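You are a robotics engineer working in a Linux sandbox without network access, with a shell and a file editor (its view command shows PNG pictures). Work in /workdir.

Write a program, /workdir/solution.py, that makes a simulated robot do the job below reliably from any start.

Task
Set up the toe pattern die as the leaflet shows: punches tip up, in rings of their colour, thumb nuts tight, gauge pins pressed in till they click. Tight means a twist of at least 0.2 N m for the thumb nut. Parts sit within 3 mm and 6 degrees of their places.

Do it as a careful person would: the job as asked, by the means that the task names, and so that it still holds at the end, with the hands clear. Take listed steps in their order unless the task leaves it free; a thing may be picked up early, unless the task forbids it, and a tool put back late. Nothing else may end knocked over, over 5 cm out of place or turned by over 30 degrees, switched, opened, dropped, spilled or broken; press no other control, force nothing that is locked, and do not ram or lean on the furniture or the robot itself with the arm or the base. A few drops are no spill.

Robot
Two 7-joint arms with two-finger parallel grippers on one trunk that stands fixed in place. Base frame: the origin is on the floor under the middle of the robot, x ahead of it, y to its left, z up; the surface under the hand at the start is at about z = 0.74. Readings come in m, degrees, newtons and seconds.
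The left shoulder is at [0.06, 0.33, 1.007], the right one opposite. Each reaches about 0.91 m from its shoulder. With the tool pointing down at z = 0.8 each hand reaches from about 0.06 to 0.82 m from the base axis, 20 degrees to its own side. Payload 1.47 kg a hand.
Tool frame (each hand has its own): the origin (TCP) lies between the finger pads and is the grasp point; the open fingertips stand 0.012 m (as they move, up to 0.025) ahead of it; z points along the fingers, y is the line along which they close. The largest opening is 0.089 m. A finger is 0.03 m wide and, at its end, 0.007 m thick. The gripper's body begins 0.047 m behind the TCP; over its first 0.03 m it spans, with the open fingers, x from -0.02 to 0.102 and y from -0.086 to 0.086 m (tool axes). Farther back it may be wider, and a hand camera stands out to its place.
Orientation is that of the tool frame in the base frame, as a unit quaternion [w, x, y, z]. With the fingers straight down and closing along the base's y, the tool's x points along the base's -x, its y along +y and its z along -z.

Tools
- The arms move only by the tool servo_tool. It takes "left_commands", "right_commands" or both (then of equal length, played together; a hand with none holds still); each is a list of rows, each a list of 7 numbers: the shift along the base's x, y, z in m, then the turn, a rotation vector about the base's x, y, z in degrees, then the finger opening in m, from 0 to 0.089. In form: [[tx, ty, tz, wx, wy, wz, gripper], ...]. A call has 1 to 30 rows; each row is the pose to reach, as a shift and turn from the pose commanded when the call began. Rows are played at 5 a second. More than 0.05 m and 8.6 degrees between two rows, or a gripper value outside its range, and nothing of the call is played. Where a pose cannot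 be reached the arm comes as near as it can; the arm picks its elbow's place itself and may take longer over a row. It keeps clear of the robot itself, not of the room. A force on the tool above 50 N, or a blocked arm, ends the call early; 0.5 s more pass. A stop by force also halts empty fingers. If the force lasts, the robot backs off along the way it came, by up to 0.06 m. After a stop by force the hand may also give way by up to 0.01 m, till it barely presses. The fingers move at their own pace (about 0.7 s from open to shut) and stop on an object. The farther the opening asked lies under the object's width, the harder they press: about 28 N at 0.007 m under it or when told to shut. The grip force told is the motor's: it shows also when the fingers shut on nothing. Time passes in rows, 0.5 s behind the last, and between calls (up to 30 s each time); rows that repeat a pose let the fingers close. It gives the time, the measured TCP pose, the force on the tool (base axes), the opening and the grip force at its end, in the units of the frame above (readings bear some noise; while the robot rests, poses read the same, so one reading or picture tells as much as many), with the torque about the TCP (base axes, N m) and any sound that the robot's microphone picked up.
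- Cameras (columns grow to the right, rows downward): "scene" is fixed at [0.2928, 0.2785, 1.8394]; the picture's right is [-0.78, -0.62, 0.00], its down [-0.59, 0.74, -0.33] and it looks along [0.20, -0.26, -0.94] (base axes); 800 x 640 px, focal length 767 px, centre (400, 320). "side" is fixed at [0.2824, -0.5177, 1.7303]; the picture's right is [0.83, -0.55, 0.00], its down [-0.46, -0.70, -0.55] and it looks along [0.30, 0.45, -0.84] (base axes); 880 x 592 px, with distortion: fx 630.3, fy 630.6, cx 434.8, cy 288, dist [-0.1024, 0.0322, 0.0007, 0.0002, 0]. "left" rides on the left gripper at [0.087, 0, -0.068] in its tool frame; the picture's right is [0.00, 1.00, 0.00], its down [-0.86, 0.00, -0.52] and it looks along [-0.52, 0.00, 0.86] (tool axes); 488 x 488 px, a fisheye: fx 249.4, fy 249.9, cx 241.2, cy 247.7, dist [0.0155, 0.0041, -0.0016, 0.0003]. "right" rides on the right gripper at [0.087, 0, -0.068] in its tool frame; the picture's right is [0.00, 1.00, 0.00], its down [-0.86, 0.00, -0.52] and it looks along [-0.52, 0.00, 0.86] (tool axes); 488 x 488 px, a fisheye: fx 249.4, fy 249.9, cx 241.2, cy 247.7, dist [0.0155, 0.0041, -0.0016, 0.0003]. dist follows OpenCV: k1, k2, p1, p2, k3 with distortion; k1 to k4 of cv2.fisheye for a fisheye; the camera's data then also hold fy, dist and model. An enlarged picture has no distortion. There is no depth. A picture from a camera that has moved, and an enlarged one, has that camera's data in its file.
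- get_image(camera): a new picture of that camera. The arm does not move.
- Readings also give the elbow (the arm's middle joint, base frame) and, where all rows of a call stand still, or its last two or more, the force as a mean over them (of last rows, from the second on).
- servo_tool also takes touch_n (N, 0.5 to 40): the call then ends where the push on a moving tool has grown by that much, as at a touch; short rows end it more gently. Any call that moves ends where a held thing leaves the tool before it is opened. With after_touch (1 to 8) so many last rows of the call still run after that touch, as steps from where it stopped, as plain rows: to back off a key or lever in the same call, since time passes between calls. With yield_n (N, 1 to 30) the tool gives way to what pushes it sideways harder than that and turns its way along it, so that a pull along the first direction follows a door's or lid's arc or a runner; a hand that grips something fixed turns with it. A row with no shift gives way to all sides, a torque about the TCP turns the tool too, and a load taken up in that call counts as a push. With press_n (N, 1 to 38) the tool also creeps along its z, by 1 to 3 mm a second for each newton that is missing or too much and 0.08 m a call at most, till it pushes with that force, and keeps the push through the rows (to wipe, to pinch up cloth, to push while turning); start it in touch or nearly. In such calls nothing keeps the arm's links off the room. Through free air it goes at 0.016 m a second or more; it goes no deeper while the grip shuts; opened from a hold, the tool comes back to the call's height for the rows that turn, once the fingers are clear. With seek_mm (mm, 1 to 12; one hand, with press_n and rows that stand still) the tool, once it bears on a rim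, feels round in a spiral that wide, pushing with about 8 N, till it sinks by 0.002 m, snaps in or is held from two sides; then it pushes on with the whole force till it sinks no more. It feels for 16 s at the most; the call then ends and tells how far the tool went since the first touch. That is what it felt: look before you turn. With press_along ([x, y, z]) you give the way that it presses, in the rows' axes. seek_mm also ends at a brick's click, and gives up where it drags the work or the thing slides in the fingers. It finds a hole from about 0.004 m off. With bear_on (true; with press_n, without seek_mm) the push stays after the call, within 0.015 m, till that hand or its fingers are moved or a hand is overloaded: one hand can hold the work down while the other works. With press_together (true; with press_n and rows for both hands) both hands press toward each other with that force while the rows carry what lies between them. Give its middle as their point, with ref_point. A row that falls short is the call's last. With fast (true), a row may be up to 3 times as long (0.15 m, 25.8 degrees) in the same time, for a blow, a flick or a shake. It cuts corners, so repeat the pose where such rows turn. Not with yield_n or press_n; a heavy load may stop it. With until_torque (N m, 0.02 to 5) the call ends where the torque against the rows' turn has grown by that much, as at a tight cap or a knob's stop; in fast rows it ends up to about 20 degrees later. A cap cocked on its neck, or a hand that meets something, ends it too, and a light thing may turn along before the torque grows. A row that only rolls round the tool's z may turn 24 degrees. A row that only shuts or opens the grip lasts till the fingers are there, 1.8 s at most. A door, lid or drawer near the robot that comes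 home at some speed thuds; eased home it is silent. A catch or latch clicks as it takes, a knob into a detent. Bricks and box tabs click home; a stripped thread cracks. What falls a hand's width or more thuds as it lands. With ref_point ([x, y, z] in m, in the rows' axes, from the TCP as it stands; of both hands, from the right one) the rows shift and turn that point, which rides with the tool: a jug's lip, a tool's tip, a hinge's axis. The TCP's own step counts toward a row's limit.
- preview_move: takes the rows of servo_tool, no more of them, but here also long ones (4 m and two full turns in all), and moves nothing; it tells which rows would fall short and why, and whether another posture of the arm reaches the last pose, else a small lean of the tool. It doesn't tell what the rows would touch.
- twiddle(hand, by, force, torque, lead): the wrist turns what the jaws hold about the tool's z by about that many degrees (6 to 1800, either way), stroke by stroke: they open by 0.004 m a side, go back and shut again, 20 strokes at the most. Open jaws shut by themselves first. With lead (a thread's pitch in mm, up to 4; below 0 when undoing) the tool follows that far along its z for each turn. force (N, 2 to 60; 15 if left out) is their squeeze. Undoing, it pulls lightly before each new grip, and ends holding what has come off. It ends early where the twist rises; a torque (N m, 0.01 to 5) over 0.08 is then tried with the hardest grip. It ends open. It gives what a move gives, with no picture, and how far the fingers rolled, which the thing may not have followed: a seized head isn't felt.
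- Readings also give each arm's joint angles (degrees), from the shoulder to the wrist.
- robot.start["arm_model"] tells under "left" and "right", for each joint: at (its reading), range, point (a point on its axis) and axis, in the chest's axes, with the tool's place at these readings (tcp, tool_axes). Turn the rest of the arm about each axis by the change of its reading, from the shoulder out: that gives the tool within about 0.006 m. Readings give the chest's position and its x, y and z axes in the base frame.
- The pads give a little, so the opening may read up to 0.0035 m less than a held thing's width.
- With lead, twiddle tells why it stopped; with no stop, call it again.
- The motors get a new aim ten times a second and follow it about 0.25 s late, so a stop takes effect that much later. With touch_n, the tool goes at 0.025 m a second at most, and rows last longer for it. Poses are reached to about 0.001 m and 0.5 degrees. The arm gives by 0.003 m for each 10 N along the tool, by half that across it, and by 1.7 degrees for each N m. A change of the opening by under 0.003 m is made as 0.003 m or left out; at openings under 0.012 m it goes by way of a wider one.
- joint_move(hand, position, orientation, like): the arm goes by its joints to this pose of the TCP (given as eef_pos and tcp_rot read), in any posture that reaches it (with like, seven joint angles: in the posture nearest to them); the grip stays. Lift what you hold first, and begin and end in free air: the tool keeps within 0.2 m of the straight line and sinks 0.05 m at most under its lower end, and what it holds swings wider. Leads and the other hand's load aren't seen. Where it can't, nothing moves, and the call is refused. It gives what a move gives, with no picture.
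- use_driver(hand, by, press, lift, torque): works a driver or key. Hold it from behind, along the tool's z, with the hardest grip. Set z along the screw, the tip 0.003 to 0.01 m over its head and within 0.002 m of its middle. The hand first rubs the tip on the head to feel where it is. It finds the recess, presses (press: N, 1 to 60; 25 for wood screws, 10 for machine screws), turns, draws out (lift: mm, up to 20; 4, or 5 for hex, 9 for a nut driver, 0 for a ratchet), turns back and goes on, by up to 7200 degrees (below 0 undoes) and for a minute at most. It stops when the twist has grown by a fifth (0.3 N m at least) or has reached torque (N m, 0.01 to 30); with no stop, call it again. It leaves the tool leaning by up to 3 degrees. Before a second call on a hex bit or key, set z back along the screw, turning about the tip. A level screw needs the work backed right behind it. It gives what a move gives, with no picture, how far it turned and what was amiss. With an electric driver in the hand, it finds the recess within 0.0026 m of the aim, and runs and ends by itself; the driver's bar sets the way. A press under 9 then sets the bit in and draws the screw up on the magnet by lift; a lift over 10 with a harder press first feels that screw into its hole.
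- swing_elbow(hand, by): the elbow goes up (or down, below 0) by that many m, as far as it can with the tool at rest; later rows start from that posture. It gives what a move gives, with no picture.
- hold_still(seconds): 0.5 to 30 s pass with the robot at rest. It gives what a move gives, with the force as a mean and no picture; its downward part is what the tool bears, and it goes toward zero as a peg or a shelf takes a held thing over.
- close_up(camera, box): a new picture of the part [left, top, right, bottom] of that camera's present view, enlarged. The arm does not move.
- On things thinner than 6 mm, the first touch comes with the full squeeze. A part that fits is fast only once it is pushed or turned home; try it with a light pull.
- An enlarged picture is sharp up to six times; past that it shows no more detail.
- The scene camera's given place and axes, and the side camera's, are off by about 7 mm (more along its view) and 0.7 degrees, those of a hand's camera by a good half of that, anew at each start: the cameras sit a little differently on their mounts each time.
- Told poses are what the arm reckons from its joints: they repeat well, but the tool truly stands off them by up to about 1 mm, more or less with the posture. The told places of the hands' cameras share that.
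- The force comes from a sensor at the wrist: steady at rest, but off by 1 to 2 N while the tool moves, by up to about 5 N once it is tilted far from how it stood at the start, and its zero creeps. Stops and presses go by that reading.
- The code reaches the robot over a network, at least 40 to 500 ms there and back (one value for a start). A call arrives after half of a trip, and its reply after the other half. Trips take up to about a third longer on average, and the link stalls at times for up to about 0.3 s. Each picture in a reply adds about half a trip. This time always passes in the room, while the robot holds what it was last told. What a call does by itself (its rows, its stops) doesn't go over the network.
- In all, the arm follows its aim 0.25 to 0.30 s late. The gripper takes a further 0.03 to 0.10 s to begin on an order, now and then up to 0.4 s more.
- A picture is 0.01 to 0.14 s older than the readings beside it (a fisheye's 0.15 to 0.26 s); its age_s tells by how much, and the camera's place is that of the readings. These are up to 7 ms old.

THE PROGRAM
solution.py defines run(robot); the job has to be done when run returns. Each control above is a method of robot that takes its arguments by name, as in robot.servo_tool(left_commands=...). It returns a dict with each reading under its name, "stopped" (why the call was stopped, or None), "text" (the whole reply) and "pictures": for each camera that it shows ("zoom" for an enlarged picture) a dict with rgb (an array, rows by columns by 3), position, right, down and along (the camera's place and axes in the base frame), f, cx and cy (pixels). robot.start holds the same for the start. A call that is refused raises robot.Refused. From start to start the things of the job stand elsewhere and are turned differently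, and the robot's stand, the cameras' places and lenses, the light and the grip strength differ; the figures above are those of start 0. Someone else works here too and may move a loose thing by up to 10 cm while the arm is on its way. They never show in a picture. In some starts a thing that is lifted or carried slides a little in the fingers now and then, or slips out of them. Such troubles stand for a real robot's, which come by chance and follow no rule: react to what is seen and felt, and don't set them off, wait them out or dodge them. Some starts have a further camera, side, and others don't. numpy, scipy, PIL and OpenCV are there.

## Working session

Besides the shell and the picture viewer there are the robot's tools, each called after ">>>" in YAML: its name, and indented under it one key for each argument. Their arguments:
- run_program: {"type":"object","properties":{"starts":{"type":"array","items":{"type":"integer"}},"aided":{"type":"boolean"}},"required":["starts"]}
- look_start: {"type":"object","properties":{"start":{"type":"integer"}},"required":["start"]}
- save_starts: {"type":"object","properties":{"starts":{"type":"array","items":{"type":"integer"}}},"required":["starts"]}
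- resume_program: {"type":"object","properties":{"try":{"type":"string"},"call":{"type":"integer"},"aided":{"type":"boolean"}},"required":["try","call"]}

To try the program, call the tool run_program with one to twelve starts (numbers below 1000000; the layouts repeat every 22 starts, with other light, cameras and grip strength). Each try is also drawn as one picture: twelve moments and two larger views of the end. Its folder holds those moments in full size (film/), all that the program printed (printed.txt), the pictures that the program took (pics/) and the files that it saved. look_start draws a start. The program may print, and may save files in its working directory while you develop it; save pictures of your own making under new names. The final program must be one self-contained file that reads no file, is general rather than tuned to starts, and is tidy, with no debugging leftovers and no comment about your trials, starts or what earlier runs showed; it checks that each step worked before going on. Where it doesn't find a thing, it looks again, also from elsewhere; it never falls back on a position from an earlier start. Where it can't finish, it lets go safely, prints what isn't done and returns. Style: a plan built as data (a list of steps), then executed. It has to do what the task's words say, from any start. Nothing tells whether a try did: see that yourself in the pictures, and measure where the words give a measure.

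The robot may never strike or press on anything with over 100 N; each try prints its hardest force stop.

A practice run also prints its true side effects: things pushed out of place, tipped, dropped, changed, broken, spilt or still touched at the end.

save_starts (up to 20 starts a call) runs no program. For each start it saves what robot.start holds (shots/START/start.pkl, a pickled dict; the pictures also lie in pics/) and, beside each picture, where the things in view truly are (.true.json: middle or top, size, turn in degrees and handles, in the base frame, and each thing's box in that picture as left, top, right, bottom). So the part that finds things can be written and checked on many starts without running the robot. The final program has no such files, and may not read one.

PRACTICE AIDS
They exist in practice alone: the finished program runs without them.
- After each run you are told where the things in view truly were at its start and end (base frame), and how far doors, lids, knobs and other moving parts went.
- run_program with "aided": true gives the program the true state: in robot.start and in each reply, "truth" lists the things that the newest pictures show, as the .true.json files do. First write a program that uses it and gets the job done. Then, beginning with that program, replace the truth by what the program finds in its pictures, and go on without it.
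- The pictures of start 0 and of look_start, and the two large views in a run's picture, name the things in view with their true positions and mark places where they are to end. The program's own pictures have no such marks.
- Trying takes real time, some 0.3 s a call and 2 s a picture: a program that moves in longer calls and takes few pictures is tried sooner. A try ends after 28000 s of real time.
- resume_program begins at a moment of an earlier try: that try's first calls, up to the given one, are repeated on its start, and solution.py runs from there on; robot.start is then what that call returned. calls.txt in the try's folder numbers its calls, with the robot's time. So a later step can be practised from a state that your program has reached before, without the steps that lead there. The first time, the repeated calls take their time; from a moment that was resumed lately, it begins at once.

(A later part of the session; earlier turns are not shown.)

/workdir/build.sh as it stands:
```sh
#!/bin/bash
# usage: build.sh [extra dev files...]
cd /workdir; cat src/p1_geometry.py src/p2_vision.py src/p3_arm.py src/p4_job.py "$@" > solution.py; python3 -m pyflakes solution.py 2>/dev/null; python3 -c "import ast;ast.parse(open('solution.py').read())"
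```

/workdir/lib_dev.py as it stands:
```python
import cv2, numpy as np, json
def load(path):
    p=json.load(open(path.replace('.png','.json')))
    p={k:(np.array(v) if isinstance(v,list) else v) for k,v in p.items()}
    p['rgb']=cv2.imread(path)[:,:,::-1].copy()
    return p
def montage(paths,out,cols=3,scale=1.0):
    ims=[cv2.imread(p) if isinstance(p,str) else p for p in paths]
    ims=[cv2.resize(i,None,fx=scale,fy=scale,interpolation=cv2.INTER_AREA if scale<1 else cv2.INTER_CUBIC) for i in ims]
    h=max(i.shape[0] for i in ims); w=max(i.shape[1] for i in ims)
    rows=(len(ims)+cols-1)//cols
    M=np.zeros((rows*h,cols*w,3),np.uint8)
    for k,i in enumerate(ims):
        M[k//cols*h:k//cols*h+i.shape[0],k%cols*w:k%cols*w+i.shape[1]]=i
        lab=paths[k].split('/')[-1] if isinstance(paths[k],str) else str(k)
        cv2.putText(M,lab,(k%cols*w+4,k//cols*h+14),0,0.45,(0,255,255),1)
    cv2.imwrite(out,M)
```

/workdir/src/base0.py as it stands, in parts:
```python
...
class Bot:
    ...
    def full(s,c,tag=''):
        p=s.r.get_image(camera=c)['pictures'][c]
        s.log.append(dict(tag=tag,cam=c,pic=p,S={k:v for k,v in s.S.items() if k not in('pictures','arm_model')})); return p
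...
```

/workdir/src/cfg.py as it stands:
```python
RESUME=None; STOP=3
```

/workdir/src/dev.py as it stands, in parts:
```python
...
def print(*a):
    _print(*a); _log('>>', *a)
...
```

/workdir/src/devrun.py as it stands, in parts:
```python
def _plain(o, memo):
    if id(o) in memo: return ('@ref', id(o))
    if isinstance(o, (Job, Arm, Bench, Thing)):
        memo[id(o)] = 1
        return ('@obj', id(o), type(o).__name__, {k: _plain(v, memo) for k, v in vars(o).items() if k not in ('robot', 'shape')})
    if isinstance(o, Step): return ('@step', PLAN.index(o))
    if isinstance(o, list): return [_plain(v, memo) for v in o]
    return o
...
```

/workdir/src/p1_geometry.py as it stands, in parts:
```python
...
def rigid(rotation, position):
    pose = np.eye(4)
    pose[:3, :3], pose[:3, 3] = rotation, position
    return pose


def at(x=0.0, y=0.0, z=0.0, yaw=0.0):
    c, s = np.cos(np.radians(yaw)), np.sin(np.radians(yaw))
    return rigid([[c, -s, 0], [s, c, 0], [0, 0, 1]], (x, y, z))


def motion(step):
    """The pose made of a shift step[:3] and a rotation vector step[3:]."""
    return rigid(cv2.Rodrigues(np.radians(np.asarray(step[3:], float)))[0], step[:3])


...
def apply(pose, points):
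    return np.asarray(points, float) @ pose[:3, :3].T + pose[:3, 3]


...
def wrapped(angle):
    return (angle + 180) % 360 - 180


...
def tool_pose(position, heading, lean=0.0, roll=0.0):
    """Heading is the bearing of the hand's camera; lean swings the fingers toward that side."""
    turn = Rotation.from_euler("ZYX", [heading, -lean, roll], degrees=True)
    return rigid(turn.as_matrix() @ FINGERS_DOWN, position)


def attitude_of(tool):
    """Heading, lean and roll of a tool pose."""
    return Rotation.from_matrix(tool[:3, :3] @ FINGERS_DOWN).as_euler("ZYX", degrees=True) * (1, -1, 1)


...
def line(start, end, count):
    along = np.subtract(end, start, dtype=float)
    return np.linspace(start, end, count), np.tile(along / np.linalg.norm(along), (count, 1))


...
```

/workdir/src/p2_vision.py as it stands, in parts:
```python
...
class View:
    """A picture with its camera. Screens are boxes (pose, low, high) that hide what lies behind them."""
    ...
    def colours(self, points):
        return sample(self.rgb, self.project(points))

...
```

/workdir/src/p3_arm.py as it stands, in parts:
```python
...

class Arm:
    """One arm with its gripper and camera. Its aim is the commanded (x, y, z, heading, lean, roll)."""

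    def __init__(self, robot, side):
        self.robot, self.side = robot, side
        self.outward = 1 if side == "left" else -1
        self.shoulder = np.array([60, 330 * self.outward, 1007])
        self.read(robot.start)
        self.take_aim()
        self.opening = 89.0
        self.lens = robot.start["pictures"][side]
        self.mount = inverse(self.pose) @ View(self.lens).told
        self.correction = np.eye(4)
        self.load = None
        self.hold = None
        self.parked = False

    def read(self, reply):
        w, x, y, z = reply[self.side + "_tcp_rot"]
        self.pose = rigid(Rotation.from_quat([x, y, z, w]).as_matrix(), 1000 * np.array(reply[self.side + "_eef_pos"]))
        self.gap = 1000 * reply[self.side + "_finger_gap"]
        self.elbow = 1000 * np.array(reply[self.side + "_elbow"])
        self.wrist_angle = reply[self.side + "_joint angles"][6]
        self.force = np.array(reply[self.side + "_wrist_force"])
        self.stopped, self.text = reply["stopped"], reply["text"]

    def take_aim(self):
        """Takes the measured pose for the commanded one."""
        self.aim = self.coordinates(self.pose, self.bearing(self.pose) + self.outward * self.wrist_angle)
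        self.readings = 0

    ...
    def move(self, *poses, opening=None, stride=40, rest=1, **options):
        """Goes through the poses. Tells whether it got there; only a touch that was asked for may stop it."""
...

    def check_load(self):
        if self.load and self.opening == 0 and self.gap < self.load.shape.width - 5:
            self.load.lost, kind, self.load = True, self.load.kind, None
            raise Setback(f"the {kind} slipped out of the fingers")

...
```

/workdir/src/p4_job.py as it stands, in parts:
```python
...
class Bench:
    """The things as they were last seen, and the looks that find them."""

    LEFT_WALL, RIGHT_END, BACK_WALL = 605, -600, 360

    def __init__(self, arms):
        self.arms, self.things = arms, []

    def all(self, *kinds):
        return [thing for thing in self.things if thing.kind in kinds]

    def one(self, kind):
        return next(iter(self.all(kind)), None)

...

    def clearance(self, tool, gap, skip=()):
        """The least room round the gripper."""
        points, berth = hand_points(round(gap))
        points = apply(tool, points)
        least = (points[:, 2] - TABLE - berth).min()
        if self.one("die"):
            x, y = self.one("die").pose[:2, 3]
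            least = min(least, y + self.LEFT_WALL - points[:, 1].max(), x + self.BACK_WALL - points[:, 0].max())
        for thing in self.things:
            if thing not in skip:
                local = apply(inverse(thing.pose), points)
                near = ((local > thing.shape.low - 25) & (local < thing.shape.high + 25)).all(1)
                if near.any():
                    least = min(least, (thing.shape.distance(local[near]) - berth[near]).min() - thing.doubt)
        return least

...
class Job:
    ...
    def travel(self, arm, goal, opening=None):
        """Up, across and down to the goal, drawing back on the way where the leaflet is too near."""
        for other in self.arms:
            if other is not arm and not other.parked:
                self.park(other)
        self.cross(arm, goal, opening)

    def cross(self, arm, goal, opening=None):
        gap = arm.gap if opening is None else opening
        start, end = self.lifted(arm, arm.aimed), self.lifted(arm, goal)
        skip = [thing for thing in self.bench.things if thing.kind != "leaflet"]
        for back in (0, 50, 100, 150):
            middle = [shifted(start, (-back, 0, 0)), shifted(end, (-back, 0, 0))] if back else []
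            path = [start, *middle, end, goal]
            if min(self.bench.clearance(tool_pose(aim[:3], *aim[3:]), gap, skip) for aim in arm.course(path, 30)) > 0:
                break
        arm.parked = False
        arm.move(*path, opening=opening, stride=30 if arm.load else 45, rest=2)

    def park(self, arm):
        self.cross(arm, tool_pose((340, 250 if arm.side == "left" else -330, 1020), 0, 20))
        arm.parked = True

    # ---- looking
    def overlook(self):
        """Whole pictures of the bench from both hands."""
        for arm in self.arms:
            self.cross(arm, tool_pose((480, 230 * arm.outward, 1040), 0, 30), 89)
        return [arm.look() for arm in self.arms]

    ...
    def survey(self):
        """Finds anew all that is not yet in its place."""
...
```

```bash
cd /workdir; cut -c1-260 runs/009_start0/log.txt | head -60; wc solution.py
```

```text
  #1 t5 servo l 20  p[448.9, 197.4, 1059.8] g88.8 F[-0.2, 0.0, 0.1] j[33, -27, -17, 132, 5, 57, -39] ey0.39 
  #2 t8 servo l 11  p[480.4, 229.7, 1039.8] g88.8 F[-0.1, -0.1, 0.0] j[9, -29, 6, 143, -7, 37, 20] ey0.34 
      aim err [0.4, -0.3, -0.2, -0.1, -0.2, 0.0]
  #3 t12 servo r 20  p[455.8, -255.7, 1042.2] g88.8 F[-0.1, -0.3, -0.2] j[36, -30, -28, 134, 0, 56, -43] ey-0.41 
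  #4 t16 servo r 11  p[480.2, -230.1, 1039.7] g88.8 F[0.2, 0.0, -0.1] j[13, -29, 2, 143, -11, 37, 23] ey-0.35 
      aim err [0.2, -0.1, -0.3, 0.0, 0.3, 0.0]
  #5 get_image {'camera': 'left'}
  #6 get_image {'camera': 'right'}
    f0006_001_die sup 0.86/188 at [624.57, -7.05, 740.11] yaw 0.46 d [-1.43, 2.95, 0.11, 0.17, 0.15, 0.46]
  #7 t20 servo r 8  p[339.6, -329.4, 1019.9] g88.8 F[0.0, 0.0, 0.2] j[12, -60, -8, 158, -11, 62, 10] ey-0.39 
      aim err [-0.4, 0.6, -0.1, -0.2, 0.1, 0.0]
  #8 t26 servo l 25  p[604.9, -7.0, 925.0] g88.8 F[-0.3, 0.3, 0.0] j[32, 36, -1, 72, 0, 71, -99] ey0.21 
      aim err [0.3, 0.0, 0.0, 0.1, 0.2, -0.2]
  #9 close_up {'camera': 'left', 'box': [63, 32, 371, 338]}
    f0009_002_die sup 1.00/188 at [624.4, -10.95, 743.47] yaw 0.19 d [-0.2, -3.9, 3.47, -0.04, -0.23, -0.27]
  #10 t30 servo l 17  p[605.1, -7.0, 925.5] g88.8 F[-0.1, 0.3, 0.2] j[44, 37, -18, 72, 12, 71, -5] ey0.19 
      aim err [0.5, 0.0, 0.5, -0.3, 0.0, -0.1]
  #11 close_up {'camera': 'left', 'box': [67, 30, 400, 312]}
    f0011_003_die sup 0.98/188 at [626.11, -10.43, 743.09] yaw 0.26 d [1.51, -3.39, 3.09, 0.3, -0.12, -0.2]
  #12 t35 servo l 17  p[604.7, -7.0, 925.4] g88.8 F[-0.1, 0.3, 0.1] j[54, 41, -35, 72, 23, 73, 88] ey0.16 
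      aim err [0.1, 0.0, 0.4, -0.2, -0.3, 0.0]
  #13 close_up {'camera': 'left', 'box': [103, 30, 368, 327]}
    f0013_004_die sup 0.91/188 at [624.8, -8.91, 743.24] yaw 0.24 d [0.21, -1.86, 3.24, -0.24, 0.11, -0.22]
  #14 t40 servo l 19  p[544.9, -6.2, 935.4] g88.8 F[-0.5, 0.0, 0.0] j[55, 13, -21, 114, 5, 33, 0] ey0.25 
      aim err [0.3, 0.8, 0.4, -0.1, -0.0, -0.1]
  #15 close_up {'camera': 'left', 'box': [60, 51, 364, 325]}
    f0015_005_die sup 0.98/188 at [624.96, -9.89, 743.94] yaw 0.32 d [0.37, -2.85, 3.94, 0.18, -0.13, -0.13]
>> left [-0.27 -0.15  3.55  0.14  0.16 -0.14  0.25 -2.97  0.   -0.01 -0.02  0.01] 0.1362818413946402
  #16 t44 servo l 12  p[347.6, 239.3, 1015.7] g88.8 F[-0.2, 0.1, 0.2] j[42, -55, -16, 155, -26, 62, 39] ey0.49 ['the left forearm leant on something, up to 38 N', 'stops so far: 1', 'stopped in row 11 (left hand): the arm was blocked; the commanded pose is now
      aim err [0.0, 0.0, 0.0, 0.0, 0.0, 0.0]
>> park
    self.cross(arm, tool_pose((340, 250 if arm.side == "left" else -330, 1020), 0, 20))
    ~~~~~~~~~~^^^^^^^^^^^^^^^^^^^^^^^^^^^^^^^^^^^^^^^^^^^^^^^^^^^^^^^^^^^^^^^^^^^^^^^^^
  File "solution.py", line 882, in cross
    arm.move(*path, opening=opening, stride=30 if arm.load else 45, rest=2)
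    ~~~~~~~~^^^^^^^^^^^^^^^^^^^^^^^^^^^^^^^^^^^^^^^^^^^^^^^^^^^^^^^^^^^^^^^
  File "solution.py", line 1149, in _move2
    return _move(self, *a, **k)
  File "solution.py", line 597, in move
    raise Setback(f"the {self.side} arm was stopped: {self.stopped}")
<run_path>.Setback: the left arm was stopped: stopped in row 11 (left hand): the arm was blocked; the commanded pose is now the measured one

 1194  6862 56665 solution.py
```

View /workdir/runs/009_start0/film.png

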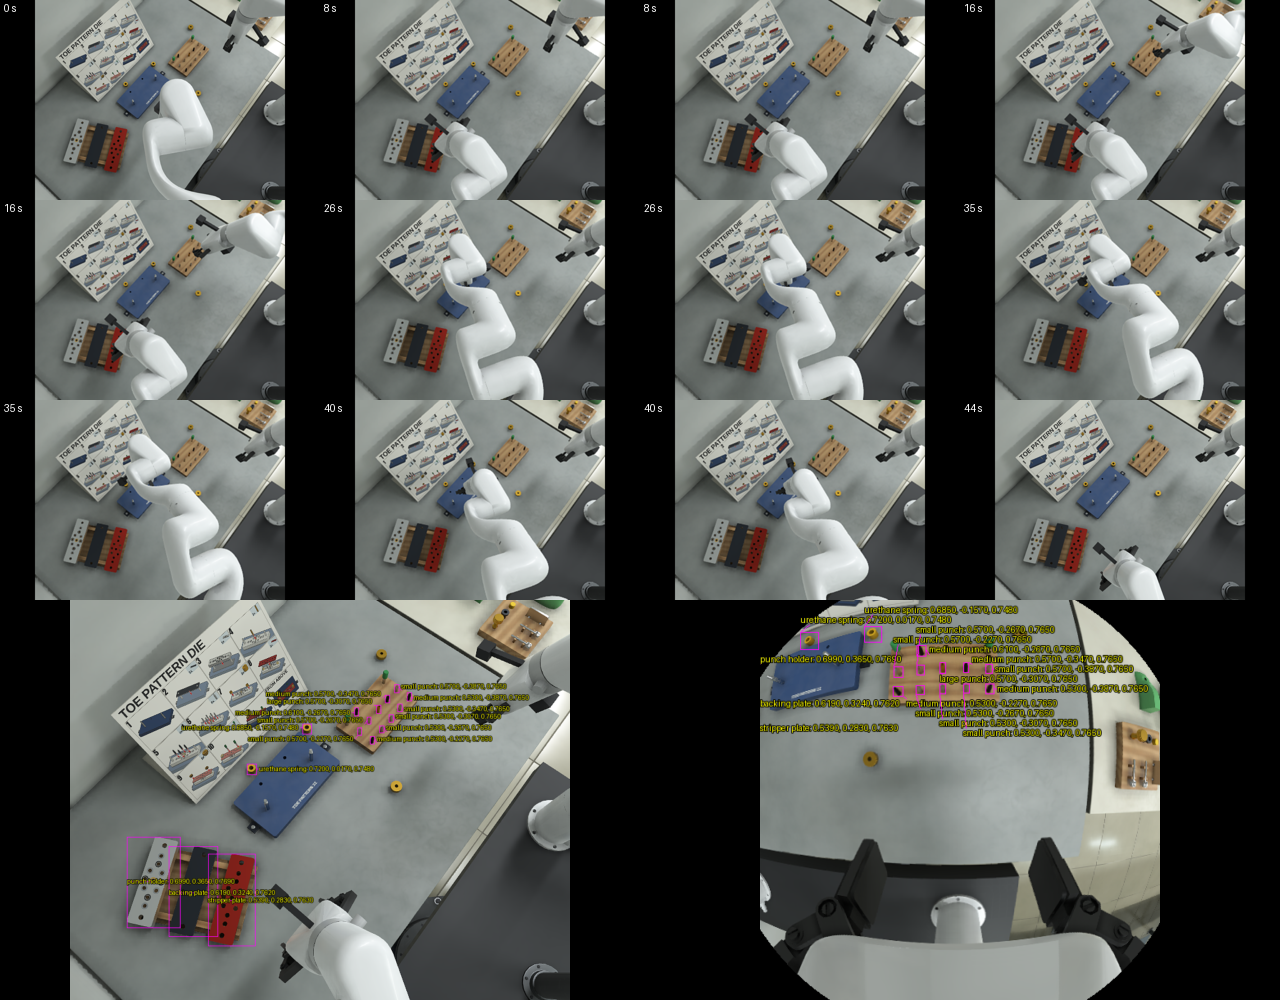

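```bash
cd /workdir; cat > tmp/k1.py <<'E'
import sys,pickle,json,time; sys.path.insert(0,'.')
from lib_dev import *
exec(open('src/p1_geometry.py').read()+open('src/p2_vision.py').read())
np.set_printoptions(suppress=True,precision=1,linewidth=150)
d=pickle.load(open('shots/0/start.pkl','rb')); am=d['arm_model']
print(str(am['left'])[:1500])
E
python3 tmp/k1.py; cat > tmp/k2.py <<'E'
import sys,pickle,json,time; sys.path.insert(0,'.')
from lib_dev import *
exec(open('src/p1_geometry.py').read()+open('src/p2_vision.py').read())
ims=[]
for s in (3,6,15,19):
    V=[View(p,screens=sc) for p,sc in pickle.load(open(f'runs/008_start{s}/survey.pkl','rb'))]
    dy={3:44,6:-108,15:-9,19:-62}[s]
    xs=np.arange(1100,150,-2.); ys=dy+np.arange(750,350,-2.)
    P=np.stack([*np.meshgrid(xs,ys,indexing='ij'),np.full((len(xs),len(ys)),740.)],-1)
    im=np.clip(V[0].colours(P)*1.3,0,255).astype(np.uint8)[...,::-1].copy()
    for y in (600,650): cv2.line(im,(int((750-y)/2),0),(int((750-y)/2),30),(0,0,255)); cv2.line(im,(int((750-y)/2),300),(int((750-y)/2),330),(0,0,255))
    ims.append(im)
montage(ims,'tmp/a.png',4,1.5)
E
python3 tmp/k2.py
```

```text
{'at': [60.37, -20.49, -21.05, 112.62, -7.26, 86.6, -138.91], 'range': [[-175.0, 175.0], [-116.0, 118.0], [-175.0, 175.0], [-3.0, 181.0], [-175.0, 175.0], [-95.0, 178.0], [-175.0, 175.0]], 'point': [[0.06, 0.33, 0.0], [0.06, 0.33, 0.0], [0.0093, 0.4191, 0.2745], [0.0484, 0.3886, 0.2916], [0.3164, 0.1688, 0.3482], [0.3164, 0.1688, 0.3482], [0.3738, 0.119, 0.2512]], 'axis': [[0.0, 0.0, -1.0], [0.8693, 0.4944, 0.0], [0.173, -0.3042, -0.9368], [0.6448, 0.7539, -0.1257], [-0.7537, 0.6545, 0.0589], [0.6557, 0.755, 0.0005], [-0.0007, -0.0001, 1.0]], 'slides': [False, False, False, False, False, False, False], 'tcp': [0.3739, 0.119, 0.1014], 'tool_axes':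 [[-1.0, -0.002, -0.0007], [-0.002, 1.0, 0.0001], [0.0007, 0.0001, -1.0]]}
```

View /workdir/tmp/a.png

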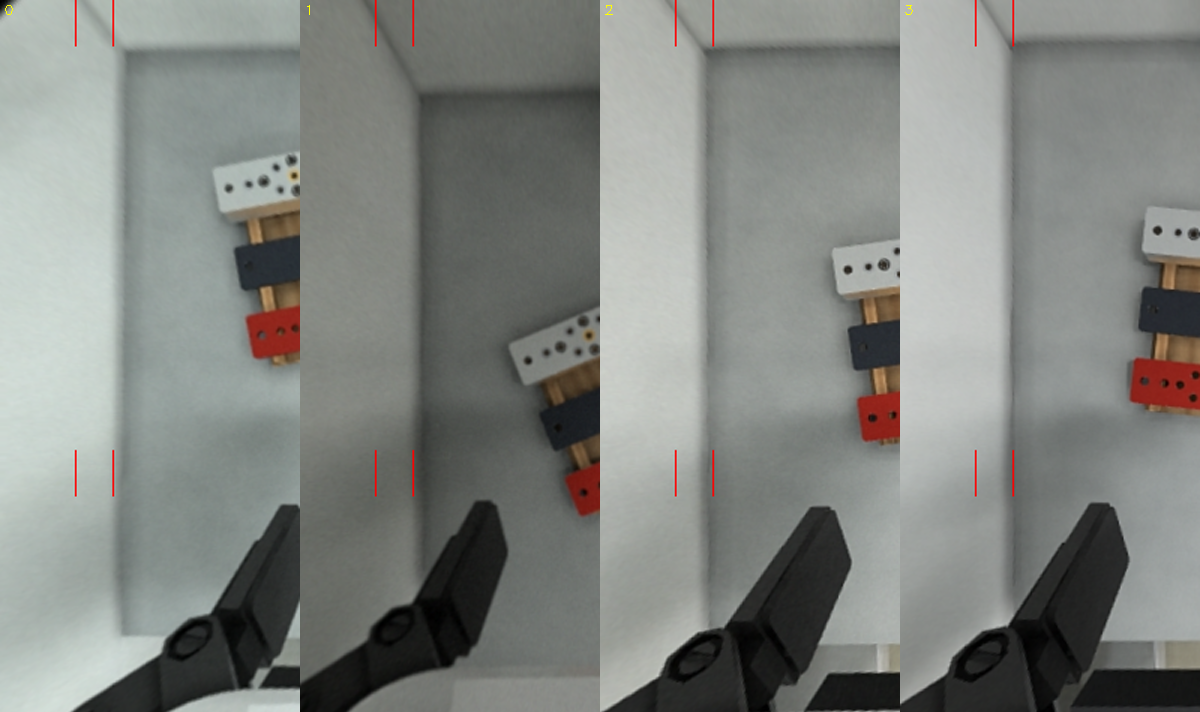

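```bash
cd /workdir; cat > tmp/k1.py <<'E'
import sys,pickle,json,time; sys.path.insert(0,'.')
from lib_dev import *
exec(open('src/p1_geometry.py').read()+open('src/p2_vision.py').read())
np.set_printoptions(suppress=True,precision=1,linewidth=150)
def chain(m,q):
    T=at(z=1007); pts=[];axs=[]
    for p,a,q0,qi in zip(m['point'],m['axis'],m['at'],q):
        p=1000*np.array(p); a=np.array(a)/np.linalg.norm(a)
        pts.append(apply(T,p)); axs.append(T[:3,:3]@a)
        T=T@at(*p)@motion([0,0,0,*(a*(qi-q0))])@at(*-p)
    return np.array(pts),np.array(axs),T@rigid(np.array(m['tool_axes']).T,1000*np.array(m['tcp']))
def follow(m,q,goal,W):
    q=np.array(q,float); T=chain(m,q)[2]
    a=np.r_[T[:3,3],attitude_of(T)]; 
    phi=np.degrees(np.arctan2(a[1]-330,a[0]-60)); a[3]=phi+q[6]+wrapped(a[3]-phi-q[6])
    for c in np.linspace(a,goal,60):
        G=tool_pose(c[:3],*c[3:])
        for _ in range(2):
            P,A,T=chain(m,q); J=np.hstack([np.cross(A,T[:3,3]-P),A]).T
            e=np.r_[G[:3,3]-T[:3,3],Rotation.from_matrix(G[:3,:3]@T[:3,:3].T).as_rotvec()]
            q=q+np.degrees(W*(np.linalg.pinv(J*W)@e))
    return q,chain(m,q)
m=pickle.load(open('shots/0/start.pkl','rb'))['arm_model']['left']
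seq=[(m['at'],None),([9,-29,6,143,-7,37,20],(480,230,1040,0,30,0)),([32,36,-1,72,0,71,-99],(604.6,-7,925,-131,0,0)),([44,37,-18,72,12,71,-5],(604.6,-7,925,-31,0,0)),([54,41,-35,72,23,73,88],(604.6,-7,925,69,0,0)),([55,13,-21,114,5,33,0],(544.6,-7,935,-31,20,0)),([42,-55,-16,155,-26,62,39],(347.6,239.3,1015.7,0,20,0))]
for (q0,_),(q1,g) in zip(seq,seq[1:]):
    q,(P,A,T)=follow(m,q0,np.array(g,float),np.ones(7)); P1,A1,_=chain(m,q1)
    print(q,q1,P[3],P1[3],A1[3]*100)
E
python3 tmp/k1.py
```

```text
[ 10.1 -29.6   5.5 143.6  -8.3  37.1  21. ] [9, -29, 6, 143, -7, 37, 20] [ -38.4  342.5 1287.7] [ -36.   339.7 1288.6] [24.6 96.8  5.1]
[ 31.7  36.3   0.   73.1  -0.   70.6 -99.2] [32, 36, -1, 72, 0, 71, -99] [ 243.4  216.6 1212.2] [ 242.6  217.  1213.2] [51.8 85.5  1. ]
[ 43.6  37.4 -17.6  72.9  11.2  71.3  -5.2] [44, 37, -18, 72, 12, 71, -5] [ 228.7  191.5 1209.4] [ 226.8  191.5 1210.9] [48.3 85.6 18.6]
[ 54.5  41.  -35.2  72.3  23.2  73.6  88.7] [54, 41, -35, 72, 23, 73, 88] [ 215.   164.6 1200. ] [ 216.4  165.9 1199.9] [40.8 83.2 37.6]
[ 57.   13.2 -22.9 114.2   6.4  33.8  -0.1] [55, 13, -21, 114, 5, 33, 0] [ 139.2  245.7 1281.3] [ 140.6  247.7 1281.5] [56.4 82.2  8.1]
[ 40.8 -54.1 -13.8 154.8 -24.1  62.7  39.1] [42, -55, -16, 155, -26, 62, 39] [ -88.8  475.2 1220.1] [ -87.1  482.  1216.4] [ 52.6  82.  -22.6]
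```

```bash
cd /workdir && python3 - <<'E'
s=open('src/p3_arm.py').read()
s=s.replace('''class Arm:
''','''class Linkage:
    """An arm's joints, to foresee where its elbow goes: the arm follows a path with the least joint motion."""

    def __init__(self, start, side):
        model = start["arm_model"][side]
        self.chest = rigid(np.transpose(start["chest axes"]), 1000 * np.array(start["chest position"]))
        self.points, self.rest = 1000 * np.array(model["point"]), np.array(model["at"])
        self.axes = np.array(model["axis"]) / np.linalg.norm(model["axis"], axis=1, keepdims=True)
        self.tool = rigid(np.transpose(model["tool_axes"]), 1000 * np.array(model["tcp"]))

    def place(self, joints):
        """The joints' points and axes, and the tool's pose."""
        link, points, axes = self.chest, [], []
        for point, axis, angle in zip(self.points, self.axes, joints - self.rest):
            points.append(apply(link, point))
            axes.append(link[:3, :3] @ axis)
            link = link @ at(*point) @ motion(np.r_[0, 0, 0, axis * angle]) @ at(*-point)
        return np.array(points), np.array(axes), link @ self.tool

    def follow(self, joints, goal, swing=0.0):
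        """The joints one step on, with the tool at goal and the elbow swung to the left by about swing."""
        points, axes, tool = self.place(joints)
        slopes = np.hstack([np.cross(axes, tool[:3, 3] - points) / 300, axes]).T
        error = np.r_[(goal[:3, 3] - tool[:3, 3]) / 300, cv2.Rodrigues(goal[:3, :3] @ tool[:3, :3].T)[0].ravel()]
        step = slopes.T @ np.linalg.solve(slopes @ slopes.T + 1e-4 * np.eye(6), error)
        free = np.linalg.svd(slopes)[2][-1]
        rate = np.cross(axes[:3], points[3] - points[:3])[:, 1] @ free[:3]
        return joints + np.degrees(step + free * np.clip(swing * rate / (rate ** 2 + 1), -0.1, 0.1))

    def leftmost(self, joints, poses):
        """How far to the left the elbow's housing gets while the tool goes through the poses."""
        extents = []
        for pose in poses:
            joints = self.follow(self.follow(joints, pose), pose)
            points, axes, _ = self.place(joints)
            extents.append(points[3, 1] + 60 * abs(axes[3, 1]) + 55)
        return max(extents)


class Arm:
''')
s=s.replace('''        self.read(robot.start)
''','''        self.linkage = Linkage(robot.start, side)
        self.read(robot.start)
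''')
s=s.replace('''        self.elbow = 1000 * np.array(reply[self.side + "_elbow"])
        self.wrist_angle = reply[self.side + "_joint angles"][6]
''','''        self.joints = np.array(reply[self.side + "_joint angles"])
''').replace('self.outward * self.wrist_angle','self.outward * self.joints[6]')
s=s.replace('''    def check_load(self):''','''    def mind_elbow(self, poses, limit):
        """Swings the elbow to the right first where it would pass limit on the way through the poses."""
        course = [tool_pose(aim[:3], *aim[3:]) for aim in self.course(poses, 40)]
        joints, here = self.joints, self.aimed
        if self.linkage.leftmost(joints, course) < limit:
            return
        for _ in range(12):
            for _ in range(4):
                joints = self.linkage.follow(self.linkage.follow(joints, here, -4), here)
            if self.linkage.leftmost(joints, course) < limit - 20:
                break
        x, y, z, w = Rotation.from_matrix(here[:3, :3]).as_quat().tolist()
        self.read(self.robot.joint_move(hand=self.side, position=(here[:3, 3] / 1000).tolist(),
                                        orientation=[w, x, y, z], like=joints.tolist()))
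        self.check_load()

    def check_load(self):''')
open('src/p3_arm.py','w').write(s)
s=open('src/p4_job.py').read()
s=s.replace('LEFT_WALL, RIGHT_END, BACK_WALL = 605, -600, 360','LEFT_WALL, RIGHT_END, BACK_WALL = 595, -600, 355')
s=s.replace('''    def clearance(self, tool''','''    def left_wall(self):
        """The wall's y; till the die is found, it is taken to be close beside the shoulder."""
        return self.one("die").pose[1, 3] + self.LEFT_WALL if self.one("die") else 470

    def clearance(self, tool''')
s=s.replace('''        arm.parked = False
        arm.move(*path, opening=opening, stride=30 if arm.load else 45, rest=2)

    def park(self, arm):
        self.cross(arm, tool_pose((340, 250 if arm.side == "left" else -330, 1020), 0, 20))
        arm.parked = True
''','''        arm.parked, stride = False, 30 if arm.load else 45
        if arm.side == "left":
            if not np.allclose(start, arm.aimed, atol=1):
                arm.move(start, stride=stride, rest=0)
            arm.mind_elbow(path, self.bench.left_wall() - 30)
        arm.move(*path, opening=opening, stride=stride, rest=2)

    def park(self, arm):
        """Takes the hand out of the other's way, to where its camera overlooks the bench."""
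        if not arm.parked:
            self.cross(arm, tool_pose((490, 250, 1040) if arm.side == "left" else (460, -330, 1040), 0, 30), 89)
        arm.parked = True
''').replace('if other is not arm and not other.parked:','if other is not arm:')
s=s.replace('''            self.cross(arm, tool_pose((480, 230 * arm.outward, 1040), 0, 30), 89)
''','''            self.park(arm)
''')
open('src/p4_job.py','w').write(s)
E
./build.sh src/dev.py src/devrun.py src/cfg.py
```

```text
(no output)
```

>>> run_program:
  starts: [0]

```text
start 0: the program ran to its end; ended at 77 s after 33 calls; force stops 0; side effects: none; picture: runs/010_start0/film.png
truly, at the start (base frame, m): backing plate middle [0.619, 0.324, 0.762], turned -63.0 degrees; punch holder middle [0.699, 0.365, 0.769], turned -63.0 degrees; stripper plate middle [0.539, 0.283, 0.763], turned -63.0 degrees; large punch middle [0.57, -0.307, 0.765], turned -90.0 degrees; medium punch middle [0.53, -0.227, 0.765], turned -90.0 degrees; medium punch middle [0.57, -0.347, 0.765], turned -90.0 degrees; medium punch middle [0.61, -0.267, 0.765], turned -90.0 degrees; medium punch middle [0.53, -0.387, 0.765], turned -90.0 degrees; small punch middle [0.53, -0.267, 0.765], turned -90.0 degrees; small punch middle [0.53, -0.307, 0.765], turned -90.0 degrees; small punch middle [0.53, -0.347, 0.765], turned -90.0 degrees; small punch middle [0.57, -0.227, 0.765], turned -90.0 degrees; small punch middle [0.57, -0.267, 0.765], turned -90.0 degrees; small punch middle [0.57, -0.387, 0.765], turned -90.0 degrees; urethane spring middle [0.72, 0.017, 0.748], turned 61.0 degrees; urethane spring middle [0.685, -0.157, 0.748], turned 120.0 degrees
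truly, at the end (base frame, m): backing plate middle [0.619, 0.324, 0.762], turned -63.0 degrees; punch holder middle [0.699, 0.365, 0.769], turned -63.0 degrees; stripper plate middle [0.539, 0.283, 0.763], turned -63.0 degrees; large punch middle [0.57, -0.307, 0.765], turned -90.0 degrees; medium punch middle [0.53, -0.227, 0.765], turned -90.0 degrees; medium punch middle [0.57, -0.347, 0.765], turned -90.0 degrees; medium punch middle [0.61, -0.267, 0.765], turned -90.0 degrees; medium punch middle [0.53, -0.387, 0.765], turned -90.0 degrees; small punch middle [0.53, -0.267, 0.765], turned -90.0 degrees; small punch middle [0.53, -0.307, 0.765], turned -90.0 degrees; small punch middle [0.53, -0.347, 0.765], turned -90.0 degrees; small punch middle [0.57, -0.227, 0.765], turned -90.0 degrees; small punch middle [0.57, -0.267, 0.765], turned -90.0 degrees; small punch middle [0.57, -0.387, 0.765], turned -90.0 degrees; urethane spring middle [0.72, 0.017, 0.748], turned 61.0 degrees; urethane spring middle [0.685, -0.157, 0.748], turned 120.0 degrees
left [ 0.09  0.03  3.54  0.14  0.05  0.03 -0.74  0.52  0.   -0.02 -0.02  0.12] 0.13609638522147507
right [-0.33  0.83 -0.89  0.    0.25  0.54  0.86 -0.61  0.   -0.02 -0.   -0.57] 0.12644765355680843
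-40 -80 medium punch [1.15 1.48 2.09] [0.12 0.13 0.13]
-40 -40 small punch [1.11 1.44 2.02] [0.69 0.68 0.65]
-40 0 small punch [0.97 1.27 1.77] [0.71 0.7  0.69]
-40 40 small punch [0.89 1.17 1.64] [0.69 0.69 0.68]
-40 80 medium punch [0.91 1.2  1.67] [0.1  0.1  0.09]
0 -80 small punch [1.15 1.33 1.65] [0.78 0.79 0.79]
0 -40 medium punch [1.13 1.17 1.27] [0.13 0.13 0.11]
0 0 large punch [0.95 0.92 0.95] [0.69 0.51 0.11]
0 40 small punch [0.95 0.95 0.94] [0.66 0.67 0.66]
0 80 small punch [0.86 0.86 0.99] [0.65 0.66 0.67]
40 -80 gauge pin [0.26 0.77 0.62] [0.48 0.65 0.55]
40 -40 small punch [1.22 1.28 1.38] [1.12 1.16 1.25]
40 0 small punch [1.08 1.11 1.15] [0.93 0.91 0.91]
40 40 medium punch [0.91 0.92 0.92] [0.14 0.16 0.18]
40 80 gauge pin [0.27 0.81 0.65] [0.41 0.71 0.57]
Traceback (most recent call last):
  File "solution.py", line 1254, in run
    _save(job, k)
    ~~~~~^^^^^^^^
  File "solution.py", line 1240, in _save
    _pickle.dump((_R.n, _plain(job, {})), open(f'state{k:02d}.pkl', 'wb'))
    ~~~~~~~~~~~~^^^^^^^^^^^^^^^^^^^^^^^^^^^^^^^^^^^^^^^^^^^^^^^^^^^^^^^^^^
_pickle.PicklingError: Can't pickle <class '<run_path>.Linkage'>: import of module '<run_path>' failed
```

```bash
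cd /workdir; sed -i 's/(Job, Arm, Bench, Thing))/(Job, Arm, Bench, Thing, Linkage))/' src/devrun.py; grep -E "^    f0" runs/010_start0/log.txt | cut -c1-150 | tail -42; cat > mont.py <<'E'
import sys,glob; from lib_dev import *
d=sys.argv[1]; fs=[]
for pat in sys.argv[4:]: fs+=sorted(glob.glob(f'runs/{d}*/{pat}*.jpg') if '/' not in d else glob.glob(f'{d}/{pat}*.jpg'))
montage(fs,'tmp/a.png',int(sys.argv[2]),float(sys.argv[3])); print(len(fs))
E
./build.sh src/dev.py src/devrun.py src/cfg.py
```

```text
    f0007_001_die sup 0.95/188 at [625.49, -10.47, 743.58] yaw 0.21 d [1.49, 1.53, 3.58, -0.15, -0.02, 0.21]
    f0009_002_die sup 0.98/188 at [624.33, -10.96, 743.21] yaw 0.30 d [-1.16, -0.49, 3.21, -0.07, -0.25, 0.08]
    f0011_003_die sup 0.96/188 at [626.12, -10.38, 743.04] yaw 0.33 d [0.63, 0.09, 3.04, 0.32, -0.08, 0.11]
    f0013_004_die sup 0.89/188 at [624.72, -8.59, 743.12] yaw 0.32 d [-0.77, 1.89, 3.12, -0.3, 0.13, 0.11]
    f0015_005_die sup 0.99/188 at [624.89, -9.85, 743.93] yaw 0.34 d [-0.59, 0.62, 3.93, 0.14, -0.07, 0.12]
    f0018_006_die sup 0.95/188 at [626.85, -10.27, 738.86] yaw 0.15 d [2.11, -0.33, -1.14, 0.2, -0.49, -0.19]
    f0020_007_die sup 0.98/188 at [625.01, -8.91, 738.73] yaw 0.10 d [0.27, 1.04, -1.27, 0.25, 0.35, -0.23]
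    f0022_008_die sup 0.95/188 at [624.63, -11.24, 738.57] yaw 0.04 d [-0.12, -1.29, -1.43, -0.59, 0.29, -0.29]
    f0024_009_die sup 0.98/188 at [625.74, -8.63, 738.92] yaw 0.25 d [1.0, 1.31, -1.08, 0.23, 0.13, -0.08]
    f0027_010_leaflet sup 0.96/84 at [765.84, -39.56, 740.61] yaw -0.82 d [-4.66, -28.44, 0.61, -0.45, -0.37, -0.59]
    f0027_011_leaflet sup 1.00/76 at [765.87, -37.56, 739.99] yaw -0.71 d [-4.64, -26.44, -0.01, 0.58, 0.76, -0.48]
    f0027_012_block sup 0.94/144 at [571.43, -305.98, 740.2] yaw 0.05 d [1.43, 0.02, 0.2, 0.0, 0.04, 0.05]
    f0027_013_stripper_plate sup 0.94/336 at [538.78, 283.04, 759.53] yaw 27.35 d [0.31, -1.2, -0.47, 0.01, -0.0, 2.35]
    f0027_014_backing_plate sup 0.92/160 at [619.07, 324.68, 758.91] yaw 27.41 d [0.41, -1.65, -1.09, 0.03, 0.17, 2.41]
    f0027_015_punch_holder sup 0.63/512 at [698.47, 365.5, 760.43] yaw 27.36 d [0.21, -0.65, 0.43, 0.01, 0.05, 2.36]
    f0028_016_spring sup 0.16/25 at [406.84, -165.85, 740.02] yaw -0.00 d [-7.16, 6.15, 0.02, -0.01, 0.01, -0.0]
    f0028_017_thumb_nut sup 0.56/25 at [412.89, -169.01, 740.19] yaw -0.00 d [-1.11, 2.99, 0.19, 0.14, -0.28, -0.0]
    f0029_018_spring sup 0.96/99 at [721.71, 17.25, 740.42] yaw -0.00 d [1.71, -0.75, 0.42, 0.01, -0.16, -0.0]
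    f0029_019_thumb_nut sup 0.20/85 at [719.45, 18.72, 740.08] yaw 0.00 d [-0.55, 0.72, 0.08, 0.05, 0.02, -0.0]
    f0030_020_spring sup 0.96/100 at [686.41, -156.8, 740.54] yaw -0.00 d [-1.59, 1.2, 0.54, 0.11, -0.03, -0.0]
    f0030_021_thumb_nut sup 0.27/79 at [685.01, -158.8, 739.86] yaw -0.00 d [-2.99, -0.8, -0.14, -0.05, 0.06, 0.0]
    f0031_022_spring sup 0.22/99 at [664.29, -452.58, 739.98] yaw 0.00 d [-5.71, 5.42, -0.02, -0.02, -0.04, -0.0]
    f0031_023_thumb_nut sup 0.81/78 at [669.73, -458.4, 740.43] yaw 0.00 d [-0.27, -0.4, 0.43, -0.17, -0.08, -0.0]
    f0033_024_block sup 0.89/144 at [571.01, -306.73, 740.4] yaw 0.05 d [-0.42, -0.75, 0.4, -0.06, 0.01, -0.0]
    f0033_025_medium_punch sup 0.77/92 at [531.05, -386.78, 744.9] yaw 0.04 d [-0.02, -0.02, -0.1, 0.35, -0.6, 0.0]
    f0033_026_small_punch sup 0.85/92 at [531.02, -346.62, 744.98] yaw 0.05 d [-0.02, 0.14, -0.02, 0.2, 0.27, 0.0]
    f0033_027_small_punch sup 0.77/92 at [531.19, -306.82, 744.98] yaw 0.05 d [0.18, -0.06, -0.02, -0.29, 0.09, -0.0]
    f0033_028_small_punch sup 0.78/92 at [530.92, -266.86, 744.98] yaw 0.05 d [-0.05, -0.1, -0.02, -0.38, -0.32, 0.0]
    f0033_029_medium_punch sup 0.91/92 at [530.95, -226.82, 744.89] yaw 0.05 d [0.01, -0.06, -0.11, -0.49, -0.44, 0.0]
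    f0033_030_small_punch sup 0.77/92 at [571.25, -386.59, 744.95] yaw 0.05 d [0.17, 0.14, -0.05, -0.03, 0.14, 0.0]
    f0033_031_medium_punch sup 0.72/92 at [571.04, -346.74, 744.89] yaw 0.05 d [-0.0, -0.01, -0.11, 0.16, -0.51, 0.0]
    f0033_032_large_punch sup 0.60/92 at [570.98, -306.93, 744.86] yaw 0.05 d [-0.03, -0.2, -0.14, -0.35, -0.5, 0.0]
    f0033_033_small_punch sup 0.57/92 at [571.02, -266.52, 744.95] yaw 0.05 d [0.04, 0.21, -0.05, 0.06, -0.45, 0.0]
    f0033_034_small_punch sup 0.51/92 at [570.98, -226.72, 744.95] yaw 0.05 d [0.03, 0.01, -0.05, -0.37, -0.38, 0.0]
    f0033_035_gauge_pin sup 0.86/78 at [610.19, -387.37, 744.89] yaw 0.04 d [-0.88, -0.68, -0.11, -0.55, 0.33, 0.0]
    f0033_036_small_punch sup 0.32/92 at [610.18, -348.03, 745.05] yaw 0.05 d [-0.87, -1.34, 0.05, 0.1, -1.19, 0.0]
    f0033_037_small_punch sup 0.38/92 at [611.7, -306.08, 744.98] yaw 0.04 d [0.69, 0.61, -0.02, -0.4, 0.47, 0.0]
    f0033_038_medium_punch sup 0.73/92 at [610.72, -266.73, 744.93] yaw 0.05 d [-0.26, -0.03, -0.07, -0.37, 0.07, 0.0]
    f0033_039_gauge_pin sup 0.64/78 at [610.65, -226.45, 744.75] yaw 0.05 d [-0.29, 0.24, -0.25, -0.31, 0.13, 0.0]
```

>>> run_program:
  starts: [0]

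```text
start 0: the program ran to its end; ended at 171 s after 86 calls; force stops 0; side effects: none; picture: runs/011_start0/film.png
truly, at the start (base frame, m): backing plate middle [0.619, 0.324, 0.762], turned -63.0 degrees; punch holder middle [0.699, 0.365, 0.769], turned -63.0 degrees; stripper plate middle [0.539, 0.283, 0.763], turned -63.0 degrees; large punch middle [0.57, -0.307, 0.765], turned -90.0 degrees; medium punch middle [0.53, -0.227, 0.765], turned -90.0 degrees; medium punch middle [0.57, -0.347, 0.765], turned -90.0 degrees; medium punch middle [0.61, -0.267, 0.765], turned -90.0 degrees; medium punch middle [0.53, -0.387, 0.765], turned -90.0 degrees; small punch middle [0.53, -0.267, 0.765], turned -90.0 degrees; small punch middle [0.53, -0.307, 0.765], turned -90.0 degrees; small punch middle [0.53, -0.347, 0.765], turned -90.0 degrees; small punch middle [0.57, -0.227, 0.765], turned -90.0 degrees; small punch middle [0.57, -0.267, 0.765], turned -90.0 degrees; small punch middle [0.57, -0.387, 0.765], turned -90.0 degrees; urethane spring middle [0.72, 0.017, 0.748], turned 61.0 degrees; urethane spring middle [0.685, -0.157, 0.748], turned 120.0 degrees
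truly, at the end (base frame, m): backing plate middle [0.617, -0.009, 0.762], turned -90.0 degrees; punch holder middle [0.618, -0.01, 0.773], turned -90.0 degrees; stripper plate middle [0.539, 0.283, 0.763], turned -63.0 degrees; large punch middle [0.618, -0.01, 0.784], turned -60.0 degrees; medium punch middle [0.53, -0.226, 0.765], turned -90.0 degrees; medium punch middle [0.57, -0.346, 0.765], turned -90.0 degrees; medium punch middle [0.61, -0.266, 0.765], turned -90.0 degrees; medium punch middle [0.53, -0.386, 0.765], turned -90.0 degrees; small punch middle [0.53, -0.266, 0.765], turned -90.0 degrees; small punch middle [0.53, -0.306, 0.765], turned -90.0 degrees; small punch middle [0.53, -0.346, 0.765], turned -90.0 degrees; small punch middle [0.57, -0.226, 0.765], turned -90.0 degrees; small punch middle [0.57, -0.266, 0.765], turned -90.0 degrees; small punch middle [0.57, -0.386, 0.765], turned -90.0 degrees; urethane spring middle [0.72, 0.017, 0.748], turned 61.0 degrees; urethane spring middle [0.685, -0.157, 0.748], turned 120.0 degrees
left [ 0.26 -0.19  3.57  0.12  0.03 -0.01 -0.83  0.77  0.   -0.02 -0.02 -0.12] 0.17163528363016609
right [-0.25  1.12 -0.74  0.02  0.21  0.5   0.55 -0.5   0.   -0.02 -0.01 -0.56] 0.10074367333211558
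-40 -80 medium punch [1.14 1.48 2.08] [0.12 0.13 0.12]
-40 -40 small punch [1.11 1.44 2.02] [0.68 0.68 0.67]
-40 0 small punch [0.97 1.26 1.77] [0.72 0.72 0.72]
-40 40 small punch [0.89 1.17 1.64] [0.68 0.69 0.69]
-40 80 medium punch [0.91 1.19 1.66] [0.1  0.1  0.09]
0 -80 small punch [1.12 1.33 1.65] [0.75 0.75 0.75]
0 -40 medium punch [1.12 1.16 1.26] [0.14 0.13 0.11]
0 0 large punch [0.96 0.94 0.97] [0.68 0.51 0.1 ]
0 40 small punch [0.97 0.96 0.96] [0.66 0.66 0.66]
0 80 small punch [0.86 0.85 1.01] [0.63 0.65 0.67]
40 -80 gauge pin [0.25 0.75 0.6 ] [0.48 0.65 0.55]
40 -40 small punch [1.23 1.29 1.41] [1.12 1.15 1.25]
40 0 small punch [1.08 1.11 1.14] [0.93 0.91 0.91]
40 40 medium punch [0.92 0.92 0.92] [0.15 0.16 0.18]
40 80 gauge pin [0.27 0.81 0.65] [0.41 0.69 0.56]
Step(kind='backing plate', place=(0, 0), finish='let_down') left 10.3 [-63.  -0.   0.]
  setting Setting(cost=np.float64(4.981877556715339), yaw=0, drop=np.float64(6.0))
  miss [-0.09  0.41 -0.5 ]
  miss [ 0.51 -0.09  0.3 ]
  touch at 43.001440909488366
  after seek 5.503013587098046 [-0.68  0.2   5.5 ]
  seated 0.9 [-0.4  0.5  0.2]
Step(kind='punch holder', place=(0, 0), finish='let_down') left 6.3 [-63.  -0.   0.]
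  setting Setting(cost=np.float64(1.4761645636875058), yaw=0, drop=np.float64(0.0))
  miss [ 0.63  0.23 -0.74]
  miss [-0.71 -0.71  0.36]
  seated 0.98 [0.3 0.2 0.1]
Step(kind='large punch', place=(0, 0), finish='let_down') right 2.6 [ 0. -0.  0.]
  setting Setting(cost=np.float64(0.0021286973969239396), yaw=30, drop=np.float64(0.0))
  miss [0.58 0.04 0.45]
  miss [-0.84  0.73 -0.75]
  seated 0.97 [ 0.1 -0.3 -1.2]
```

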